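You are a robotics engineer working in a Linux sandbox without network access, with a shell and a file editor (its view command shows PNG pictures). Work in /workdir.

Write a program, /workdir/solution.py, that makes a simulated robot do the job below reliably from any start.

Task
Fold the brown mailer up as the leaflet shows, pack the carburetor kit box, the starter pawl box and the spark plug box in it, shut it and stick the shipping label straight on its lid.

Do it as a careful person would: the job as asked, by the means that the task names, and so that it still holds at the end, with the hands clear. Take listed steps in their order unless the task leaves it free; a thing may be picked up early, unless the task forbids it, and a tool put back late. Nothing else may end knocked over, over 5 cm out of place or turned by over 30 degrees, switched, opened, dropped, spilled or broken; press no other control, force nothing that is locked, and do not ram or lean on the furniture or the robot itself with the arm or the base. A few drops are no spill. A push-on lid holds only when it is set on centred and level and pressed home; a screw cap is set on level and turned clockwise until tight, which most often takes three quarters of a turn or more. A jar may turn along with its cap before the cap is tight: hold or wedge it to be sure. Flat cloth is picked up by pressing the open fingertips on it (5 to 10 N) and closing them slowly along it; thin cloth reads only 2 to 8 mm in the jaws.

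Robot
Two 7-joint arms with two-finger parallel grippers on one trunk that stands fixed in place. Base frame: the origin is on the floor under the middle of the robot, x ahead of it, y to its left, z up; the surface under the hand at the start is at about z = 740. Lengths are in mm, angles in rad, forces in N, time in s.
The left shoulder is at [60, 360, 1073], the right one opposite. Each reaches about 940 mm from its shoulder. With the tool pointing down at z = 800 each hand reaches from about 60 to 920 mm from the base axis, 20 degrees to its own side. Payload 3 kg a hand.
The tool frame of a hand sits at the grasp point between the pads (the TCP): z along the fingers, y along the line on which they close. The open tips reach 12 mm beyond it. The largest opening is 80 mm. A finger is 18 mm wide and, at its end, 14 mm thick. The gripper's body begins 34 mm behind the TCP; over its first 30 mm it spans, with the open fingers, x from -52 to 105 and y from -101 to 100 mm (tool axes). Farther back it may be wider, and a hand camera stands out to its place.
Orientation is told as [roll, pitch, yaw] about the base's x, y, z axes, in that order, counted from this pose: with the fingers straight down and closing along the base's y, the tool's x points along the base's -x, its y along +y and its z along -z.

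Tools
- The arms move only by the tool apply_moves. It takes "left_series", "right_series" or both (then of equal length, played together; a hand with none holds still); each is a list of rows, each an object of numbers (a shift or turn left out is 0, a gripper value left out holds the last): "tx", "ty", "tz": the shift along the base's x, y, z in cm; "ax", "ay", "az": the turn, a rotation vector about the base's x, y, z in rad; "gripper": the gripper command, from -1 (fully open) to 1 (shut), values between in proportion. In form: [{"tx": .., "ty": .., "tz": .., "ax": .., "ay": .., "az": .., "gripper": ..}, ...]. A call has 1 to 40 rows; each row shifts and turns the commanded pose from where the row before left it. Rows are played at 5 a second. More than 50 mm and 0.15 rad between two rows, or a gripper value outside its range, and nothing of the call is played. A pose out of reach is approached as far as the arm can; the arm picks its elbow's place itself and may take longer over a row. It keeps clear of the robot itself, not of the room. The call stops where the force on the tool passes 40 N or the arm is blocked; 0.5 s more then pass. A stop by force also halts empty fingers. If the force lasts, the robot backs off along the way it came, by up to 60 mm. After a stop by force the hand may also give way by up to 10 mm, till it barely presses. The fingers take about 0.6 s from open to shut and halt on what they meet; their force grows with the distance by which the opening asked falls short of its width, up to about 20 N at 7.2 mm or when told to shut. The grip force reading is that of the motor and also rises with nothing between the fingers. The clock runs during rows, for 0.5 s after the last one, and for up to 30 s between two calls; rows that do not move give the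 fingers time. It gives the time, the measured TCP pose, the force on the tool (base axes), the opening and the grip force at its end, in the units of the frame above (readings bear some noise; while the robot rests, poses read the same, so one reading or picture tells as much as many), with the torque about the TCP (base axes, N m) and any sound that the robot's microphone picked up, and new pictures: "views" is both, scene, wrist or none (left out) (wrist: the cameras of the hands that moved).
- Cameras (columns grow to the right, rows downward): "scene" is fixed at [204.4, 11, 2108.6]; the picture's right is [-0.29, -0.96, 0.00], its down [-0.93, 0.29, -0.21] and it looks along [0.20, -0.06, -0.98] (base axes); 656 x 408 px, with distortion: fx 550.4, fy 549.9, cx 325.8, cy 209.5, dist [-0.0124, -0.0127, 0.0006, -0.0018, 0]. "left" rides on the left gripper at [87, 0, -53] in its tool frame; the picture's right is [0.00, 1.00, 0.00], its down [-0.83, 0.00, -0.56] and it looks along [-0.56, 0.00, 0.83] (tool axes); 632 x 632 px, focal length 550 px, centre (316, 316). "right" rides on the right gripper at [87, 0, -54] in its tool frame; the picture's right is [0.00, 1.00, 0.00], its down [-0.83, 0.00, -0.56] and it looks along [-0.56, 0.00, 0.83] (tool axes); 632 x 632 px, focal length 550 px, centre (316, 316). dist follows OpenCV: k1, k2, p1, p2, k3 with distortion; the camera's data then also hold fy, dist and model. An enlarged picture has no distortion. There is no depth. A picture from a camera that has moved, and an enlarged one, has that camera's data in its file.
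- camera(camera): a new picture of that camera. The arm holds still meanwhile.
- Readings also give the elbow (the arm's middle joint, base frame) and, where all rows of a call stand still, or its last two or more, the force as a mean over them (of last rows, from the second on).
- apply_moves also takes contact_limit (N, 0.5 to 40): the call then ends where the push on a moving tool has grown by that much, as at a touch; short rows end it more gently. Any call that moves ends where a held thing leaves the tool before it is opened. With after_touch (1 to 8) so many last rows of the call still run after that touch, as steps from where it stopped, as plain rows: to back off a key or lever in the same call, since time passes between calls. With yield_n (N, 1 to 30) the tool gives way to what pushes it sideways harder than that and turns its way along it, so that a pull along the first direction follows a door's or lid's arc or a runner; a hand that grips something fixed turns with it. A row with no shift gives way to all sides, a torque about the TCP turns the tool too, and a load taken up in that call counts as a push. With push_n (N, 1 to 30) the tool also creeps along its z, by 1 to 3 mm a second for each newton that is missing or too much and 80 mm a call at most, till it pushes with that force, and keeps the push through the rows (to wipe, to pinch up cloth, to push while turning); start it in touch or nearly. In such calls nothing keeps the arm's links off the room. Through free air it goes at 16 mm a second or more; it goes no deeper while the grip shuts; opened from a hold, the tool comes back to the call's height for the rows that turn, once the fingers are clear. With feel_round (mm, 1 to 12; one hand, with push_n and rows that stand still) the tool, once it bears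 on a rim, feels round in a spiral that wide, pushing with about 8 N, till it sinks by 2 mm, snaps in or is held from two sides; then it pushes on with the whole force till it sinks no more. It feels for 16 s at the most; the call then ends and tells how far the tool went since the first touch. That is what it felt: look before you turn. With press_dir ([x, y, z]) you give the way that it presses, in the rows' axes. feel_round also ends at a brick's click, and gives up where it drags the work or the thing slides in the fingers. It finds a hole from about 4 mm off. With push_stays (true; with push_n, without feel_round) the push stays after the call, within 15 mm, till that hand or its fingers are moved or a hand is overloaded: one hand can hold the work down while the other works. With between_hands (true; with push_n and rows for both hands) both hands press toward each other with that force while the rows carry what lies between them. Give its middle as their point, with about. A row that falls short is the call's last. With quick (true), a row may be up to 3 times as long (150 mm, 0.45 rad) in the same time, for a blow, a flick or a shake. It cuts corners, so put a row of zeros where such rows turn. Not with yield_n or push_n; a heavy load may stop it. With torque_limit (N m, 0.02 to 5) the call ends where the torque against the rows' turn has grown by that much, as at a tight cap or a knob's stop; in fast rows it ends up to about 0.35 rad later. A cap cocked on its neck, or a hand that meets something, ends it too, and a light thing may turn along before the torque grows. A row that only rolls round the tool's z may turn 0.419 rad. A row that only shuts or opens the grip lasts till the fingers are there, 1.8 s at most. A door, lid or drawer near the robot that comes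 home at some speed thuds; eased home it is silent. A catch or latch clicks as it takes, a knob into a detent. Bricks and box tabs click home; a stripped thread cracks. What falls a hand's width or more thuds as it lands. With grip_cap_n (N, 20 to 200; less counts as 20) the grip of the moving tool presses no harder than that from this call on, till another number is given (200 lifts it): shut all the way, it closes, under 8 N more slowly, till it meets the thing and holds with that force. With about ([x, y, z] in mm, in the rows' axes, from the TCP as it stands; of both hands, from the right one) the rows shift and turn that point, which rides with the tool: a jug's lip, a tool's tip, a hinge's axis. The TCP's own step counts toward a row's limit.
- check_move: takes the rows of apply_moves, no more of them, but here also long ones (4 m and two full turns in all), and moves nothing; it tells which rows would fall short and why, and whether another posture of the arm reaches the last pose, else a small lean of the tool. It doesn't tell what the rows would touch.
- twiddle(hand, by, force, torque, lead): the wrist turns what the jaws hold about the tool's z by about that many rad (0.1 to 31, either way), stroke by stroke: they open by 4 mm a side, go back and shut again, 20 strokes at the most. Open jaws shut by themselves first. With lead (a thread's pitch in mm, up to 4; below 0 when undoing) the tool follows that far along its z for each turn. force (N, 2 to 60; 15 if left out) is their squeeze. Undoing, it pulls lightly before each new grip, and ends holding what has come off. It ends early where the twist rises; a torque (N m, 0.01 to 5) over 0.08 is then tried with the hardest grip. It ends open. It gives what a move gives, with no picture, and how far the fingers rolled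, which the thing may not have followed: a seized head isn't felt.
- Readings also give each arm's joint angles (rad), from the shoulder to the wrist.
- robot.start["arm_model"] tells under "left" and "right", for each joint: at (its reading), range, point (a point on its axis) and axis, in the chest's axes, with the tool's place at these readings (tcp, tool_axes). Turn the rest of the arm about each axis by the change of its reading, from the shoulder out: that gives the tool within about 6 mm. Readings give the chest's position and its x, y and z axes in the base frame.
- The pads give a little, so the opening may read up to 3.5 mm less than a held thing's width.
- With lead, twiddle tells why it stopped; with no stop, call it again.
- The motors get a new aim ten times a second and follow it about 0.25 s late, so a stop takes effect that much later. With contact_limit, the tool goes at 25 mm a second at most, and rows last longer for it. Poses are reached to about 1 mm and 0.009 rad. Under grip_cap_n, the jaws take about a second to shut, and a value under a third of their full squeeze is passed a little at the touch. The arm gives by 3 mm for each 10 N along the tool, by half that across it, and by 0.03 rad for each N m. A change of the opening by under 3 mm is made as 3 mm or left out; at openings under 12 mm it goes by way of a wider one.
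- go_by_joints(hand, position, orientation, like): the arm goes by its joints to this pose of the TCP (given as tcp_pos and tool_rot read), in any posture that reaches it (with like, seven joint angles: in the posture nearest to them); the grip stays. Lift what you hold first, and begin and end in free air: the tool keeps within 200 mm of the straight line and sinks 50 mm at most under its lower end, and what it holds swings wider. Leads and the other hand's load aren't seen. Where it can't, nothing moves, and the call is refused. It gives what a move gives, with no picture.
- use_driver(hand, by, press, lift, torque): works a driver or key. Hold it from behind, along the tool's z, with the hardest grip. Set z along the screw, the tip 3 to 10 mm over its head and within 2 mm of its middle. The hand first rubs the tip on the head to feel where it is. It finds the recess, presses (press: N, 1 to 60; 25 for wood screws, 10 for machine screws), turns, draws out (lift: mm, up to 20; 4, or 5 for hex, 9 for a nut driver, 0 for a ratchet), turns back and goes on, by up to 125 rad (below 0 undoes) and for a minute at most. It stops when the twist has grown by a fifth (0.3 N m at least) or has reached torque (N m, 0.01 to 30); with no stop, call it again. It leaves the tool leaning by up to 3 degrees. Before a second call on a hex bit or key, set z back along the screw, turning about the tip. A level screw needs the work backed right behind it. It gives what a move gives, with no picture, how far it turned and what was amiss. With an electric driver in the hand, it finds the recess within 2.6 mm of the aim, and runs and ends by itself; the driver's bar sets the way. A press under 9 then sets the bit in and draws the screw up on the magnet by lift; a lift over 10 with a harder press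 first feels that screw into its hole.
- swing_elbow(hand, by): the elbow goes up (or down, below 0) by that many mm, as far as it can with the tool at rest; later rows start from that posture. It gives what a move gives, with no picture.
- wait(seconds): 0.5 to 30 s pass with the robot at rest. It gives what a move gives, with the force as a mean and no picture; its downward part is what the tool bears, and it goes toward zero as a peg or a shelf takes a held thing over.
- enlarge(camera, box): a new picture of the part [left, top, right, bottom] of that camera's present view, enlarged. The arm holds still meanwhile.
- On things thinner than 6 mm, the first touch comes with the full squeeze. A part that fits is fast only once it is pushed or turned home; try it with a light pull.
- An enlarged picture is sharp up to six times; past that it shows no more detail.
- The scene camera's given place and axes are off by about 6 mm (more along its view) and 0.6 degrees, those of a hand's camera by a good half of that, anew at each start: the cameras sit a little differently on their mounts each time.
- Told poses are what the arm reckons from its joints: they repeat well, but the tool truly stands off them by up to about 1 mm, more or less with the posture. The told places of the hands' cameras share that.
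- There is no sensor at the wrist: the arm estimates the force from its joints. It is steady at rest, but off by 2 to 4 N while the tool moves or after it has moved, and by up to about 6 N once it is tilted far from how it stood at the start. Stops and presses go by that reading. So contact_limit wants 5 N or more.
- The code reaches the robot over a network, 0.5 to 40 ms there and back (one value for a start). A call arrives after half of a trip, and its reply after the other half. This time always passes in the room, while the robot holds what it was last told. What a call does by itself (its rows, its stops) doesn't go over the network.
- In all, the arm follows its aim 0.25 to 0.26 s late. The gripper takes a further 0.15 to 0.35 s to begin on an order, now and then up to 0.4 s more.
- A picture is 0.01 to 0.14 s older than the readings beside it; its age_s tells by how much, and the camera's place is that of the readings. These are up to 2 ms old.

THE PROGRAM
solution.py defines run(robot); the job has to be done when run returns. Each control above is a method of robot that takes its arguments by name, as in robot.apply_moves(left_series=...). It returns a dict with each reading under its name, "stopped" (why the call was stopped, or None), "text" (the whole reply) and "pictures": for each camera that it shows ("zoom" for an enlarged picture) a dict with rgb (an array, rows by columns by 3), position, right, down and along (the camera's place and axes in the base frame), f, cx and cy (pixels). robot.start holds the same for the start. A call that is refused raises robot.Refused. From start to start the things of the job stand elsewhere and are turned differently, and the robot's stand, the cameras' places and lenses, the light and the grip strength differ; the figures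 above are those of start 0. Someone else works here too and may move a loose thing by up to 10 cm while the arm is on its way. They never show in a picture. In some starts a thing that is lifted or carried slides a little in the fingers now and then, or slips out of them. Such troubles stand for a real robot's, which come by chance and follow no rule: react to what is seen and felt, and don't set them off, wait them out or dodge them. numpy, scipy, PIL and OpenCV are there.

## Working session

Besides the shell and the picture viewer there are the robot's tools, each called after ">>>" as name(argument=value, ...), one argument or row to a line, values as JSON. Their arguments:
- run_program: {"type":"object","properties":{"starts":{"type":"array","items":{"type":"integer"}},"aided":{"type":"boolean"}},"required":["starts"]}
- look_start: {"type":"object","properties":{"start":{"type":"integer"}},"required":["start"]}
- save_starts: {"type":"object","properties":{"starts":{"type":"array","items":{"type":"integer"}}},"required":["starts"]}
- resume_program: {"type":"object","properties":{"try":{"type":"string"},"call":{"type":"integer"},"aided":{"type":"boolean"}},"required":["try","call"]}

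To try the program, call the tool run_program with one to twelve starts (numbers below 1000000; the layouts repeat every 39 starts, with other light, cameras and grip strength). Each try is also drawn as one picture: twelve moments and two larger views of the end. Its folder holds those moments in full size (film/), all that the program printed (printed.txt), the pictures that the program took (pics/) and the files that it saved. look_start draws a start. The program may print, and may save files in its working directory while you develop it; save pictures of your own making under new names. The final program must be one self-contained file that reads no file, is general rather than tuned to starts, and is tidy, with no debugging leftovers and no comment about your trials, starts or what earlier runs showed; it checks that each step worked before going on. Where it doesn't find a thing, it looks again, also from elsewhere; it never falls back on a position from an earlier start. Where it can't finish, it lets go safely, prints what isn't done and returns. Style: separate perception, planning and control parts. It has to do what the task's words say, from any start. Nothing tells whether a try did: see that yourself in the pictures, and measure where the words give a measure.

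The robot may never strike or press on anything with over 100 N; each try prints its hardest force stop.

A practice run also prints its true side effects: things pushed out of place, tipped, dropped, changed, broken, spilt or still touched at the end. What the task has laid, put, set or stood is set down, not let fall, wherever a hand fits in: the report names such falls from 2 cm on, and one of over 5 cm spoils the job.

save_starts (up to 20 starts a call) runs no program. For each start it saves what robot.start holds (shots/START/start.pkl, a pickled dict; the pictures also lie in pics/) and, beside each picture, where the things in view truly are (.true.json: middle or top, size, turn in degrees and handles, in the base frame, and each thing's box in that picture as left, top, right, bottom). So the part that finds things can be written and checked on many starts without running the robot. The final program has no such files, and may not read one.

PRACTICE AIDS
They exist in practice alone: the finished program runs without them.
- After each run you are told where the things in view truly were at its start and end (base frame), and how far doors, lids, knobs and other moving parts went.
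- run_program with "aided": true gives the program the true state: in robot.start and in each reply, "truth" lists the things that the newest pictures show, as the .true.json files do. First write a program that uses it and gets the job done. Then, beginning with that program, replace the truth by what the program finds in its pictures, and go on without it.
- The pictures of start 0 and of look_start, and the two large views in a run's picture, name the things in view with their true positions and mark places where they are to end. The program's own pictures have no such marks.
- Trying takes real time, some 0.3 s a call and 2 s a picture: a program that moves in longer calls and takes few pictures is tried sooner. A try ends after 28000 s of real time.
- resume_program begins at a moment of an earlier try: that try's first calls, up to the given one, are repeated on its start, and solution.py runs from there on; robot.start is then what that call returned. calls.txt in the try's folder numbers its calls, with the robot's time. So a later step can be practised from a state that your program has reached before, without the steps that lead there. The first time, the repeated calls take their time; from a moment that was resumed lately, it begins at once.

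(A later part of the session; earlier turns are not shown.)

```bash
cd /workdir && for f in $(ls runs/04[4-9]*/printed.txt runs/05[0-7]*/printed.txt); do echo $f $(wc -l < $f); done | tr '\n' ' '; echo; for f in $(ls runs/05[2-7]*/printed.txt); do echo $f; tail -14 $f | cut -c1-175; done
```

```text
runs/044_start24/printed.txt 21 runs/045_start24/printed.txt 20 runs/046_start24/printed.txt 22 runs/047_start24/printed.txt 18 runs/048_start24/printed.txt 18 runs/049_start24/printed.txt 20 runs/050_start24/printed.txt 45 runs/051_start24/printed.txt 16 runs/052_start13/printed.txt 8 runs/052_start2/printed.txt 8 runs/052_start20/printed.txt 8 runs/053_start13/printed.txt 6 runs/053_start14/printed.txt 6 runs/053_start17/printed.txt 6 runs/053_start27/printed.txt 6 runs/053_start32/printed.txt 6 runs/053_start33/printed.txt 14 runs/053_start4/printed.txt 6 runs/054_start24/printed.txt 10 runs/055_start24/printed.txt 2 runs/056_start24/printed.txt 16 runs/057_start24/printed.txt 14 
runs/052_start13/printed.txt
POSTURE 35 0.679500463445998 0.6200129098988065 [-1.3  0.4  1.2  2.4 -1.9  0.3 -0. ]
shut [-0.4 -7.1 23. ] -95.0 45 [815.0, 862.0] [10.7  0.1 20.2] 3.1
up [-1.1 13.  97. ] -95.0 60 [869.0, 955.0] [ 0.1  0.8 -1.6] 0.4
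hang [-1.1 13.  97. ] -95.0 61 [869.0, 955.0] [ 0.1  0.8 -1.6] 0.4
20 75 [-0.4 39.1 43. ] -95.0 57 [815.0, 901.0] [ 0.8 -1.6  0.1] 0.4
10 50 [-0.5 40.1 30. ] -95.0 37 [815.0, 876.0] [-0.6 -0.3 -1.8] 0.4
-8 14 [-0.5 29.1 14. ] -95.0 0 [815.0, 843.0] [ 4.5 -2.4  3.6] 0.4
end [ 0.1 22.1  0. ] -95.0 0 [815.0, 816.0] [ 1.  -0.8  0.3] 16.4
runs/052_start2/printed.txt
POSTURE 55 0.8695779098775729 0.7578639532052116 [ 0.   0.3  0.3  2.3 -1.8  0.8  0.8]
shut [-0.2  2.2 10. ] -122.0 0 [815.0, 834.0] [ 3.  -2.1  6.8] 0.5
up [ -0.2  21.1 105. ] -122.0 43 [886.0, 953.0] [ 1.4  2.  -2.1] 0.5
hang [ -0.2  21.1 104. ] -122.0 43 [886.0, 953.0] [ 1.4  2.  -2.1] 0.5
20 75 [-0.3 45.8 49. ] -122.0 44 [830.0, 897.0] [ 0.2  1.5 -1.5] 0.5
10 50 [-0.2 40.  29. ] -122.0 36 [815.0, 873.0] [ 0.9 -0.8 -0.5] 0.5
-8 14 [ 0.  28.3 11. ] -122.0 3 [815.0, 836.0] [ 2.  -0.1 -0.4] 0.5
end [-0.6 25.5  0. ] -122.0 0 [815.0, 816.0] [ 1.8 -0.6 -1.3] 16.3
runs/052_start20/printed.txt
POSTURE 45 0.6647916287781515 0.5460740005764717 [ 0.   0.1  0.4  2.5 -1.8  0.5  0.7]
shut [ 0.1  3.2 11. ] -107.0 0 [815.0, 837.0] [12.2 -1.6 12.2] 0.9
up [  1.1  17.1 102. ] -107.0 52 [879.0, 956.0] [-1.   0.6  1.4] 0.3
hang [  1.1  17.1 102. ] -107.0 52 [879.0, 956.0] [-1.   0.6  1.4] 0.3
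20 75 [ 1.  41.1 47. ] -107.0 53 [823.0, 900.0] [-0.6 -0.3  1.9] 0.3
10 50 [ 0.4 39.8 30. ] -107.0 37 [815.0, 876.0] [-0.1 -0.5  1.3] 0.3
-8 14 [ 0.3 26.2 13. ] -107.0 2 [815.0, 840.0] [-0.7 -0.2  1.7] 0.3
end [ 0.6 22.1  0. ] -107.0 0 [815.0, 816.0] [-0.1 -0.4  2.2] 16.4
runs/053_start13/printed.txt
hold [-5.2 -4.7 17.7] [-2.3 -0.4 19.5]
#14 under: front=10 | [560.0, -18.0, 742.0] -91.0 t0 lF=[-2.9 -3.7 -2.7]
#15 150: Lfe=-8 Rfe=-8 front=140 | [562.0, -18.0, 741.0] -91.0 t0 lF=[ 1.4 -7.7 12.8]
#17 rest: Lfe=-1 Rfe=-1 front=82 | [562.0, -18.0, 741.0] -91.0 t0 lF=[-3.5  1.  -1.1]
#18 again 1: Lfe=-17 Rfe=-17 front=144 | [562.0, -18.0, 741.0] -91.0 t0 lF=[  4.4 -10.1  19.1]
#20 rest: Rfe=-11 front=86 | [562.0, -18.0, 741.0] -91.0 t0 lF=[-1.6  0.3  0.5]
runs/053_start14/printed.txt
hold [-6.7 -4.3 18.6] [ 1.9  1.7 17.5]
#14 under:  | [475.0, -78.0, 741.0] -84.0 t0 lF=[-1.  -0.5  0.3]
#15 150:  | [475.0, -78.0, 741.0] -84.0 t0 lF=[-0.5  1.   0. ]
#17 rest:  | [475.0, -78.0, 741.0] -84.0 t0 lF=[ 0.3  0.7 -1.7]
#18 again 0:  | [475.0, -78.0, 741.0] -84.0 t0 lF=[ 0.1 -0.3 -0.4]
#20 rest:  | [475.0, -78.0, 741.0] -84.0 t0 lF=[0.6 1.5 0.2]
runs/053_start17/printed.txt
hold [-6.1 -3.9 17.3] [-3.  -0.1 17.6]
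#15 under: back=1 front=12 | [452.0, 6.0, 742.0] -80.0 t1 lF=[ 2.1 -5.9 -0.9]
#16 150: Lfe=-9 Rfe=-9 front=140 | [453.0, 6.0, 741.0] -80.0 t0 lF=[ 4.6 -6.2 14.2]
#18 rest: Lfe=-4 Rfe=-4 front=83 | [453.0, 6.0, 741.0] -80.0 t0 lF=[ 2.4  2.6 -0.2]
#19 again 0: Lfe=-13 Rfe=-13 front=141 | [453.0, 6.0, 741.0] -80.0 t0 lF=[ 4.9 -6.  11.8]
#21 rest: Lfe=-8 Rfe=-8 front=85 | [453.0, 6.0, 741.0] -80.0 t0 lF=[2.6 1.8 0.2]
runs/053_start27/printed.txt
hold [-4.6 -1.6 17.8] [-2.7 -1.  17.3]
#15 under: front=0 | [518.0, 25.0, 741.0] -79.0 t0 lF=[ 0.2 -0.2 -1. ]
#16 150: front=0 | [518.0, 25.0, 741.0] -79.0 t0 lF=[-1.8 -0.2  1.2]
#18 rest: front=0 | [518.0, 25.0, 741.0] -79.0 t0 lF=[-1.6  0.8 -0.2]
#19 again 1: front=0 | [518.0, 25.0, 741.0] -79.0 t0 lF=[-3.  -0.5 -1. ]
#21 rest: front=0 | [518.0, 25.0, 741.0] -79.0 t0 lF=[-2.5  0.4 -0.9]
runs/053_start32/printed.txt
hold [-3.9 -0.7 16.5] [-1.5 -0.3 17.9]
#16 under: back=1 front=11 | [481.0, -109.0, 743.0] -91.0 t1 lF=[ 2.5 -7.5 -0.4]
#17 150: Lfe=-7 Rfe=-7 front=139 | [482.0, -109.0, 741.0] -91.0 t0 lF=[ 3.2 -6.4  9. ]
#19 rest: Lfe=-1 Rfe=-1 front=82 | [482.0, -109.0, 741.0] -91.0 t0 lF=[-0.2  2.5  0.2]
#20 again 0: Lfe=-9 Rfe=-9 front=140 | [482.0, -109.0, 741.0] -91.0 t0 lF=[ 4.3 -5.1  9.3]
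#22 rest: Lfe=-6 Rfe=-6 front=85 | [482.0, -109.0, 741.0] -91.0 t0 lF=[-0.2  1.9  0. ]
runs/053_start33/printed.txt
~~~~~^^^^^^^^^^^^^^^^^^^^^^^^^^^^^^^^^^^^^^
  File "solution.py", line 243, in begin
    b.joints(h,P,q);b.go(h,P)
    ~~~~~~~~^^^^^^^
  File "solution.py", line 118, in joints
    s.note(s.r.go_by_joints(hand=h,position=P.p.tolist(),orientation=Rot.from_matrix(P.R@R0).as_euler('xyz').tolist(),like=like.tolist()));s.n+=1
           ~~~~~~~~~~~~~~~~^^^^^^^^^^^^^^^^^^^^^^^^^^^^^^^^^^^^^^^^^^^^^^^^^^^^^^^^^^^^^^^^^^^^^^^^^^^^^^^^^^^^^^^^^^^^^^^^^^^^^^^^^^^^^^
           ~~~~~~~~~~~~^^
Refused: it found no way there; nothing moved
 Error
runs/053_start4/printed.txt
hold [-6.2 -3.  18.9] [-1.3  0.7 16.7]
#12 under:  | [527.0, -18.0, 741.0] -82.0 t0 lF=[ -0.7 -18.2 -21. ]
#13 150:  | [528.0, -18.0, 741.0] -83.0 t0 lF=[ 0.6 -1.   1.4]
#15 rest:  | [528.0, -18.0, 741.0] -83.0 t0 lF=[0.9 1.  0.1]
#16 again 1:  | [528.0, -18.0, 741.0] -83.0 t0 lF=[ 0.1 -1.2  0.3]
#18 rest:  | [528.0, -18.0, 741.0] -83.0 t0 lF=[0.6 2.  0.5]
runs/054_start24/printed.txt
#5 raised: Lbe=87 Lfe=89 Louter=1 Ltop=0 Rbe=89 Rfe=89 Rinner=10 Router=47 Rtop=11 front=85 | [429.0, 74.0, 742.0] -90.0 t0 rF=[ 2.5 -0.  -0.7]
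#7 unpinched: Lbe=87 Lfe=89 Louter=1 Ltop=0 Rbe=89 Rfe=89 Rinner=1 Router=39 Rtop=1 front=85 | [429.0, 74.0, 741.0] -90.0 t0 lF=[-0.4  1.5  2.3]
   POSTURE left 39 [ 2.  -0.7 -1.8  2.6 -1.3  0.7  1.2]
#14 ear pressed [-0.6 -0.5 -2.1]: Lbe=88 Lfe=89 Louter=1 Ltop=0 Rbe=89 Rfe=89 Rinner=1 Router=39 Rtop=1 | [431.0, 75.0, 741.0] -91.0 t0 lF=[-0.7  3.1 13.2]
#14 t=368.1 L p=[454.  216.4 811.7] e=[0. 0. 0.] F=[ 3.1 -0.8 13.2] w=79.7 q=[ 2.1 -0.7 -1.9  2.6 -1.5  0.7  1.4] 
#16 (89, 88, 22, 0, 56): Lbe=89 Lfe=89 Louter=1 Ltop=0 Rbe=90 Rfe=89 Rinner=14 Router=88 Rtop=69 | [431.0, 75.0, 741.0] -91.0 t0 rF=[-1.8 -1.   3.8]
#17 (89, 135, 22, 0, 38): Lbe=89 Lfe=89 Louter=1 Ltop=0 Rbe=90 Rfe=90 Rinner=59 Router=89 Rtop=73 | [430.0, 75.0, 741.0] -91.0 t0 rF=[-0.8 -0.7  3.4]
#18 (89, 162, 22, 0, 20): Lbe=90 Lfe=89 Louter=1 Ltop=0 Rbe=90 Rfe=90 Rinner=90 Router=90 Rtop=74 | [430.0, 76.0, 741.0] -91.0 t0 rF=[-3.1 -0.9  3.3]
#19 t=378.9 R p=[428.6 -18.8 783.2] e=[-0.7  2.   1. ] F=[ 0.4  2.1 -0.1] w=13.4 q=[-0.1  0.6  0.7  2.3 -0.9  0.5  1.4] STOP stopped in row 2 (right hand): the held thing left
ENDED stopped in row 2 (right hand): the held thing left the tool; the commanded pose is now the measured one
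runs/055_start24/printed.txt
#1 t=378.1 R p=[429.6  -8.1 819.1] e=[ 0.3 12.7 36.9] F=[-1.2 -0.2  3.8] w=13.9 q=[-0.2  0.6  0.8  2.3 -0.8  0.6  1.3] STOP stopped in row 2 (right hand): the force on the too
ENDED stopped in row 2 (right hand): the force on the tool passed its limit at 40 N (the readings are from after the stop); the commanded pose is now the measured one
runs/056_start24/printed.txt
#4 [29, 24]: Lbe=96 Lfe=89 Ltop=0 Rbe=90 Rfe=89 Rinner=93 Router=89 Rtop=74 | [431.0, 79.0, 741.0] -91.0 t0 rF=[-3.5 -0.4  1.2]
#5 w 13.9: Lbe=91 Lfe=89 Ltop=0 Rbe=90 Rfe=90 Rinner=100 Router=89 Rtop=73 | [431.0, 75.0, 742.0] -91.0 t0 rF=[-5.8 -0.1 -0.3]
#5 t=378.4 R p=[429.3 -18.6 782.2] e=[-0.   2.2  0. ] F=[ 0.   5.8 -0.3] w=13.9 q=[ 0.   0.6  0.6  2.3 -0.8  0.5  1.3] 
#6 down (27, 24): Lbe=91 Lfe=89 Ltop=0 Rbe=90 Rfe=90 Rinner=100 Router=89 Rtop=73 | [431.0, 75.0, 741.0] -91.0 t0 rF=[-4.4 -1.6  8.7]
#6 t=379.4 R p=[429.6 -18.8 780.3] e=[0.3 2.  4.1] F=[-1.5  4.4  8.7] w=14.2 q=[ 0.   0.6  0.6  2.3 -0.8  0.5  1.3] 
#7 down (22, 21): Lbe=91 Lfe=89 Ltop=0 Rbe=90 Rfe=90 Rinner=100 Router=89 Rtop=73 | [431.0, 75.0, 741.0] -91.0 t0 rF=[-4.  -2.4  9.1]
#7 t=380.3 R p=[429.7 -18.6 778. ] e=[0.4 2.2 4.8] F=[-2.3  4.   9.1] w=14.4 q=[ 0.   0.6  0.6  2.3 -0.8  0.5  1.3] 
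#8 down (19, 18): Lbe=90 Lfe=89 Ltop=0 Rbe=90 Rfe=90 Rinner=101 Router=89 Rtop=72 | [431.0, 75.0, 741.0] -91.0 t0 rF=[-4.1 -1.1 11.1]
#8 t=381.2 R p=[429.8 -18.5 775.6] e=[0.5 2.3 5.4] F=[-1.   4.1 11.1] w=14.4 q=[ 0.   0.6  0.6  2.3 -0.8  0.5  1.3] 
#9 w 12.0: Lbe=90 Lfe=89 Ltop=0 Rbe=90 Rfe=90 Rinner=106 Router=90 Rtop=70 | [431.0, 75.0, 741.0] -91.0 t0 rF=[ 0.1 -3.  15.6]
#9 t=383.0 R p=[429.8 -19.7 776. ] e=[0.5 1.1 5.8] F=[-3.   0.  15.6] w=12.0 q=[ 0.   0.6  0.6  2.3 -0.8  0.5  1.3] 
#10 open: Lbe=91 Lfe=89 Ltop=0 Rbe=90 Rfe=89 Rinner=100 Router=89 Rtop=66 | [431.0, 75.0, 741.0] -91.0 t0 rF=[-1.8 -1.3  1.1]
#11 up: Lbe=90 Lfe=89 Louter=1 Ltop=0 Rfe=89 Rinner=74 Router=83 Rtop=48 | [432.0, 74.0, 742.0] -91.0 t0 rF=[-1.  -1.1 -0.5]
ENDED not locked
runs/057_start24/printed.txt
#1 down 16 13: Lbe=90 Lfe=89 Ltop=0 Rbe=90 Rfe=90 Rinner=101 Router=89 Rtop=72 | [431.0, 75.0, 741.0] -91.0 t0 rF=[-2.7 -2.3 16.2]
#1 t=382.4 R p=[429.9 -18.4 775.7] e=[0.6 1.4 7.5] F=[-2.3  2.7 16.2] w=14.4 q=[ 0.   0.6  0.6  2.3 -0.8  0.5  1.3] 
#2 down 14 13: Lbe=90 Lfe=89 Ltop=0 Rbe=90 Rfe=90 Rinner=101 Router=89 Rtop=72 | [431.0, 75.0, 741.0] -91.0 t0 rF=[-1.2 -3.4 22. ]
#2 t=383.6 R p=[429.9 -18.4 775.6] e=[0.6 1.4 9.4] F=[-3.4  1.3 22. ] w=14.4 q=[ 0.   0.6  0.6  2.3 -0.8  0.5  1.3] 
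#3 down 12.5 13: Lbe=90 Lfe=89 Ltop=0 Rbe=90 Rfe=90 Rinner=101 Router=90 Rtop=72 | [431.0, 75.0, 741.0] -91.0 t0 rF=[ 0.3 -4.7 27.8]
#3 t=384.7 R p=[429.9 -18.4 775.6] e=[ 0.6  1.4 10.9] F=[-4.7 -0.2 27.8] w=14.4 q=[ 0.   0.6  0.6  2.3 -0.8  0.5  1.3] 
#4 down 12.5 9: Lbe=90 Lfe=89 Ltop=0 Rbe=90 Rfe=90 Rinner=101 Router=90 Rtop=72 | [431.0, 75.0, 741.0] -91.0 t0 rF=[ 0.3 -4.7 25.3]
#4 t=386.3 R p=[430.  -18.5 775.6] e=[ 0.7  1.3 10.9] F=[-4.7 -0.2 25.3] w=14.2 q=[ 0.   0.6  0.6  2.3 -0.8  0.5  1.3] 
#5 down 12.5 0: Lbe=90 Lfe=89 Ltop=0 Rbe=90 Rfe=90 Rinner=103 Router=90 Rtop=71 | [431.0, 75.0, 741.0] -91.0 t0 rF=[ 2.  -5.3 30.8]
#5 t=387.8 R p=[430.  -18.9 775.7] e=[ 0.7  0.9 11. ] F=[-5.3 -1.9 30.8] w=13.2 q=[ 0.   0.6  0.6  2.3 -0.8  0.5  1.3] 
#6 down 12.500000000000046 30: Lbe=90 Lfe=89 Ltop=0 Rbe=90 Rfe=89 Rinner=100 Router=89 Rtop=66 | [431.0, 75.0, 741.0] -91.0 t0 rF=[-1.6 -1.   0.5]
#6 t=390.1 R p=[429.8 -20.1 776.3] e=[ 0.5 -0.3 11.6] F=[-1.   1.6  0.5] w=30.2 q=[ 0.   0.6  0.6  2.3 -0.8  0.5  1.3] 
#7 up: Lbe=90 Lfe=89 Louter=1 Ltop=0 Rfe=89 Rinner=74 Router=83 Rtop=48 | [432.0, 74.0, 742.0] -91.0 t0 rF=[-0.6 -0.2 -0.1]
ENDED not locked
```

```bash
cd /workdir && ls && wc -l src/*.py && cat mk.sh
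```

```text
__pycache__
dev
mk.sh
pics
runs
shots
solution.py
src
start0
tools
v
  363 src/10_geometry.py
  252 src/20_perception.py
    6 src/22_track.py
   74 src/25_things.py
   45 src/28_eyes.py
  466 src/30_planning.py
  150 src/40_control.py
  524 src/50_job.py
   80 src/90_dev.py
 1960 total
#!/bin/bash
# mk.sh "TRUTH=2;UNTIL=99;ATTEMPTS=1" [run:step ...]   |   mk.sh final
cd /workdir
if [ "$1" = final ]; then cat src/[1-5]*.py > solution.py; else
cat src/[1-5]*.py src/90_dev.py > solution.py; echo "TRUTH=1;UNTIL=99;$1" >> solution.py; shift
python3 - "$@" >> solution.py <<'P'
import sys,pickle,zlib,base64,glob
S=[]
for a in sys.argv[1:]:
    r,i,*k=a.split(':');st=[s for s in pickle.load(open(f'runs/{r}/states.pkl','rb')) if s['step']==int(i)][int(k[0]) if k else 0];S.append(st);print(r,'call',st['n'],st['clock'],file=sys.stderr)
print(f"STATES=pickle.loads(zlib.decompress(base64.b64decode({base64.b64encode(zlib.compress(pickle.dumps(S)))!r})))")
P
fi
python3 -m py_compile solution.py && echo ok
```

```bash
cd /workdir && cat src/10_geometry.py
```

```text
"""Fold a roll-end mailer, pack three boxes in it, shut it and stick a label on its lid.

The file has five parts: geometry, perception, planning, control and the job itself.
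Lengths are in mm, forces in N and angles in degrees (joint angles in rad).
"""
import functools
import itertools
from typing import NamedTuple

import cv2
import numpy as np
from scipy.optimize import least_squares
from scipy.spatial.transform import Rotation


class Failed(Exception):
    """A step did not come out as it should."""


# ======================================================================================
# Geometry
# ======================================================================================

X, Y, Z = np.eye(3)
TABLE = 740.0                            # height of the table top
HANDS = ("left", "right")
SIDE = {"right": 1, "left": -1}
OTHER = {"left": "right", "right": "left"}
TIP = 12.2                               # the fingertips lie this far beyond the TCP
FINGER = 13.3                            # thickness of a fingertip along the closing line
FINGERS_DOWN = np.diag([-1.0, 1.0, -1.0])


def vec(*values):
    return np.array(values, float)


def sin(angle):
    return np.sin(np.radians(angle))


def cos(angle):
    return np.cos(np.radians(angle))


def bearing(x, y):
    return np.degrees(np.arctan2(y, x))


def wrap(angle, middle=0.0, period=360.0):
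    """The equivalent of an angle that lies nearest to `middle`."""
    return (angle - middle + period / 2) % period - period / 2 + middle


def unit(vector):
    return np.asarray(vector, float) / np.linalg.norm(vector)


def rotation(axis, angle):
    x, y, z = unit(axis)
    cross = np.array([[0, -z, y], [z, 0, -x], [-y, x, 0]])
    return np.eye(3) + sin(angle) * cross + (1 - cos(angle)) * cross @ cross


def tilt_matrix(lean):
    """The turn that tips an upright thing by |lean| degrees toward the direction of `lean`."""
    return Rotation.from_rotvec(np.radians(vec(-lean[1], lean[0], 0))).as_matrix()


def rectangle(left, right, near, far):
    return np.array([(left, near), (right, near), (right, far), (left, far)], float)


class Pose(NamedTuple):
    """A hand: its TCP, its turn about the vertical, its lean and its opening."""

    p: np.ndarray
    yaw: float
    lean: np.ndarray
    width: float

    @classmethod
    def from_axes(cls, hand, p, axes, width):
        up = -axes[:, 2]
        level = np.hypot(*up[:2])
        lean = up[:2] / max(level, 1e-9) * bearing(up[2], level)
        upright = tilt_matrix(lean).T @ axes @ FINGERS_DOWN
        return cls(np.array(p, float), wrap(bearing(*upright[:2, 0]), 90 * SIDE[hand]), lean, width)

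    @property
    def axes(self):
        return tilt_matrix(self.lean) @ rotation(Z, self.yaw) @ FINGERS_DOWN

    def __add__(self, shift):
        return self._replace(p=self.p + shift)

    def grip(self, width):
        return self._replace(width=width)

    def drawn_back(self, distance):
        return self + -distance * self.axes[:, 2]

    def toward(self, goal, share):
        return Pose(self.p + (goal.p - self.p) * share, self.yaw + (goal.yaw - self.yaw) * share,
                    self.lean + (goal.lean - self.lean) * share, goal.width)


class Frame:
    """Level axes of a thing: u to its right, v to its back, z up.

    The frame `of` the left hand mirrors u, so that one plan serves both hands.
    """

    def __init__(self, origin, yaw, side=1, height=TABLE):
        self.origin = vec(origin[0], origin[1], height)
        self.yaw, self.side = yaw, side
        self.axes = rotation(Z, yaw) * vec(side, 1, 1)

    def of(self, hand):
        return Frame(self.origin, self.yaw, SIDE[hand], self.origin[2])

    def moved(self, u, v=0.0):
        return Frame(self.point(u, v), self.yaw, self.side, self.origin[2])

    def point(self, u, v, z=0.0):
        return self.origin + self.way(u, v, z)

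    def way(self, u, v, z=0.0):
        return self.axes @ vec(u, v, z)

    def local(self, points):
        return (points - self.origin) @ self.axes

    def outline(self, corners):
        return np.asarray(corners, float) @ self.axes[:2, :2].T + self.origin[:2]

    def pose(self, u, v, z, turn=0, lean=(0, 0), width=0, at=(0, 0, TIP)):
        """The pose that has the tool's point `at` at (u, v, z).

        The camera is before the fingers (-v) at turn 0, outside them at 90 and behind them at 180.
        """
        pose = Pose(self.point(u, v, z), self.yaw + 90 + self.side * turn, self.way(*lean)[:2], width)
        return pose + -pose.axes @ (vec(*at) * vec(1, self.side, 1))

    def aimed(self, place, along, closing, width, at=(0, 0, TIP)):
        """The pose that has `at` at `place`, with given ways of the fingers and the closing line."""
        z = unit(self.way(*along))
        y = self.way(*closing) * self.side
        y = unit(y - z * (y @ z))
        axes = np.c_[np.cross(y, z), y, z]
        p = self.point(*place) - axes @ (vec(*at) * vec(1, self.side, 1))
        return Pose.from_axes("right" if self.side > 0 else "left", p, axes, width)


class Panel(NamedTuple):
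    """A stiff part of the flat blank, hinged to its parent."""

    parent: str
    pivot: tuple
    axis: tuple
    outline: np.ndarray


CARD = 2.8                               # thickness of the board
WALL_CREASE = 61.7                       # the front and back creases, from the middle
SIDE_CREASE = 99.0
EAR_CREASE = 95.3
WING_CREASE = 87.5
WALL = 64.8                              # height of the walls, crease to crease
LID = 119.0
FLAP = 58.5
RIM = 67.0                               # height of the folded box


def blank_panels():
    flap = [(82.3, 245.5), (82.3, 284), (76.4, 298), (62.3, 304)]
    panels = {
        "base": Panel("", (0, 0), (1, 0), rectangle(-99, 99, -61.7, 61.7)),
        "front wall": Panel("base", (0, -61.7), (-1, 0), rectangle(-95.3, 95.3, -126.3, -61.7)),
        "back wall": Panel("base", (0, 61.7), (1, 0), rectangle(-95.3, 95.3, 61.7, 126.5)),
        "lid": Panel("back wall", (0, 126.5), (1, 0), rectangle(-87.5, 87.5, 126.5, 245.5)),
        "tuck flap": Panel("lid", (0, 245.5), (1, 0), np.r_[flap, np.array(flap[::-1]) * (-1, 1)]),
    }
    ear = np.array([(95.3, 64.5), (152, 64.5), (152, 108), (128, 122), (95.3, 124)])
    wing = [(87.5, 129.5), (101, 133), (115, 142), (127, 155), (142.3, 180), (142.3, 219), (87.5, 239)]
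    inner = [(170.5, -58.5), (232.3, -55.7), (235, -44), (235, 44), (232.3, 55.7), (170.5, 58.5)]
    for hand, side in SIDE.items():
        for name, parent, crease, outline in (
                ("front ear", "front wall", 95.3, ear * (1, -1)),
                ("back ear", "back wall", 95.3, ear),
                ("outer wall", "base", 99, rectangle(99, 164, -62.8, 62.8)),
                ("wall top", f"{hand} outer wall", 164, rectangle(164, 170.5, -60, 60)),
                ("inner wall", f"{hand} wall top", 170.5, inner),
                ("lid wing", "lid", 87.5, wing)):
            panels[f"{hand} {name}"] = Panel(parent, (side * crease, 0), (0, -side),
                                             np.array(outline) * (side, 1))
    return panels


PANELS = blank_panels()
CREASES = tuple(PANELS)[1:]


class Mailer(NamedTuple):
    """Where the mailer is and how far each crease is folded."""

    x: float
    y: float
    yaw: float
    folds: dict

    @classmethod
    def flat(cls, x, y, yaw):
        return cls(x, y, yaw, dict.fromkeys(CREASES, 0.0))

    @property
    def frame(self):
        return Frame((self.x, self.y), self.yaw)

    def folded(self, folds):
        return self._replace(folds={**self.folds, **folds})

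    def placements(self):
        """For each panel, the turn and shift that take it from the flat blank to the base frame."""
        placed = {"base": (rotation(Z, self.yaw), vec(self.x, self.y, TABLE + CARD / 2))}
        for name in CREASES:
            panel = PANELS[name]
            turn, shift = placed[panel.parent]
            folded = turn @ rotation((*panel.axis, 0), self.folds[name])
            placed[name] = (folded, shift + (turn - folded)[:, :2] @ panel.pivot)
        return placed

    def polygons(self):
        return {name: PANELS[name].outline @ turn[:, :2].T + shift
                for name, (turn, shift) in self.placements().items()}

    @property
    def corners(self):
        return np.concatenate(list(self.polygons().values()))


BOX_SIZES = {"carburetor kit box": (75, 50, 17),
             "starter pawl box": (60, 42, 17),
             "spark plug box": (88, 24, 22)}


class Box(NamedTuple):
    """A small box: its middle, the way of its length, its size as it lies, and what it lies on."""

    x: float
    y: float
    yaw: float
    size: tuple
    floor: float = TABLE

    @property
    def outline(self):
        length, width = self.size[0] / 2, self.size[1] / 2
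        return Frame((self.x, self.y), self.yaw).outline(rectangle(-length, length, -width, width))

    @property
    def corners(self):
        return np.array([(*corner, self.floor + z) for corner in self.outline for z in (0, self.size[2])])


LABEL = rectangle(-38, 38, -50, 50)      # in the label's own frame
FEEDER = rectangle(-60, 60, -28, 92)
FEEDER_TOP = 815.0


class Kinematics:
    """One arm's joints, from the model that the robot gives."""

    def __init__(self, model, hand, chest):
        self.side = SIDE[hand]
        self.zero = np.array(model["at"])
        self.low, self.high = np.array(model["range"]).T
        self.low[1] = 0                  # the shoulder is kept on one side of its singular posture
        self.points = np.array(model["point"]) + chest
        self.joint_axes = [unit(axis) for axis in model["axis"]]
        self.tcp = np.array(model["tcp"]) + chest
        self.tool_axes = Rotation.from_matrix(np.array(model["tool_axes"]).T).as_matrix()

    def forward(self, joints):
        """The TCP, the tool's axes, and a point and the axis of each joint."""
        turn, shift, points, axes = np.eye(3), np.zeros(3), [], []
        for point, axis, angle in zip(self.points, self.joint_axes, np.degrees(joints - self.zero)):
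            points.append(turn @ point + shift)
            axes.append(turn @ axis)
            turn = turn @ rotation(axis, angle)
            shift = points[-1] - turn @ point
        return turn @ self.tcp + shift, turn @ self.tool_axes, np.array(points), np.array(axes)

    def swivel(self, joints):
        """How far the elbow is swung outward from straight up."""
        points = self.forward(joints)[2]
        line, elbow = unit(points[4] - points[0]), points[3] - points[0]
        up = unit(Z - line * line[2])
        return bearing(elbow @ up, elbow @ np.cross(line, up) * self.side)

    def room(self, joints):
        """The least distance of a joint from its limits, the elbow's bend aside."""
        return np.delete(np.minimum(joints - self.low, self.high - joints), 3).min()

    def ease(self, joints, pose):
        """The room of these joint angles, less what they miss the pose by."""
        return (min(self.room(joints), 1.5 * (self.high[3] - joints[3]))
                - 20 * np.linalg.norm(self._linearised(joints, pose)[1]))

    def _linearised(self, joints, pose):
        tcp, tool, points, axes = self.forward(joints)
        error = np.r_[(pose.p - tcp) / 300, Rotation.from_matrix(pose.axes @ tool.T).as_rotvec()]
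        return np.r_[np.cross(axes, tcp - points).T / 300, axes.T], error

    def reach(self, joints, pose, rounds=4):
        """The joint angles near the given ones that put the tool at the pose."""
        for _ in range(rounds):
            jacobian, error = self._linearised(joints, pose)
            change = jacobian.T @ np.linalg.solve(jacobian @ jacobian.T + 1e-3 * np.eye(6), error)
            joints = joints + change / max(1, abs(change).max() / 0.4)
        return joints

    def posture(self, pose, swivel):
        """Joint angles for a pose, with the elbow as near to `swivel` as the joints' ranges allow."""
        azimuth = np.arctan2(360 + pose.p[1] * self.side, pose.p[0] - 60)
        guess = vec(azimuth - 1, 0.75, 0.9, 2.4, -1.2, 0.65, azimuth + 0.8 - np.radians(pose.yaw * self.side))
        joints = self.reach(guess, pose, 14)
        for _ in range(40):
            free = np.linalg.svd(self._linearised(joints, pose)[0])[2][-1]
            now = self.swivel(joints)
            step = np.clip((swivel - now) / (self.swivel(joints + free * 0.01) - now) * 0.01, -0.08, 0.08)
            if self.room(joints + step * free) < 0.25:
                if self.room(joints) >= 0.25:
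                    break
                step = np.sign(self.room(joints + free * 0.01) - self.room(joints)) * (
                    0.08 if self.room(joints) < 0.15 else 0.03)
            joints = self.reach(joints + step * free, pose, 1)
            if abs(step) < 0.005:
                break
        return self.reach(joints, pose, 2)

    def route(self, joints, poses, goal):
        """Few (pose, joint angles) stops between which joint motion stays close to the poses."""
        postures = [joints]
        for left, pose in zip(range(len(poses) - 1, 0, -1), poses[1:]):
            postures.append(self.reach(postures[-1] + (goal - postures[-1]) / left, pose, 3))
        stops = [0]
        for end in range(2, len(poses)):
            start = stops[-1]
            line = np.array([pose.p for pose in poses[start:end + 1]])
            passed = [self.forward(postures[start] + (postures[end] - postures[start]) * share)[0]
                      for share in (0.25, 0.5, 0.75)]
            if max(np.linalg.norm(line - point, axis=1).min() for point in passed) > 14:
                stops.append(end - 1)
        return [(poses[stop], postures[stop]) for stop in stops[1:] + [len(poses) - 1]]


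def slack(hand, pose):
    """How much farther the arm could stretch at this pose."""
    along = pose.axes[:, 2]
    flange = pose.p - 207 * along - vec(60, -360 * SIDE[hand], 1073)
    axial = flange @ along
    return 719 - np.hypot(axial, np.linalg.norm(flange - axial * along) - 88)
```

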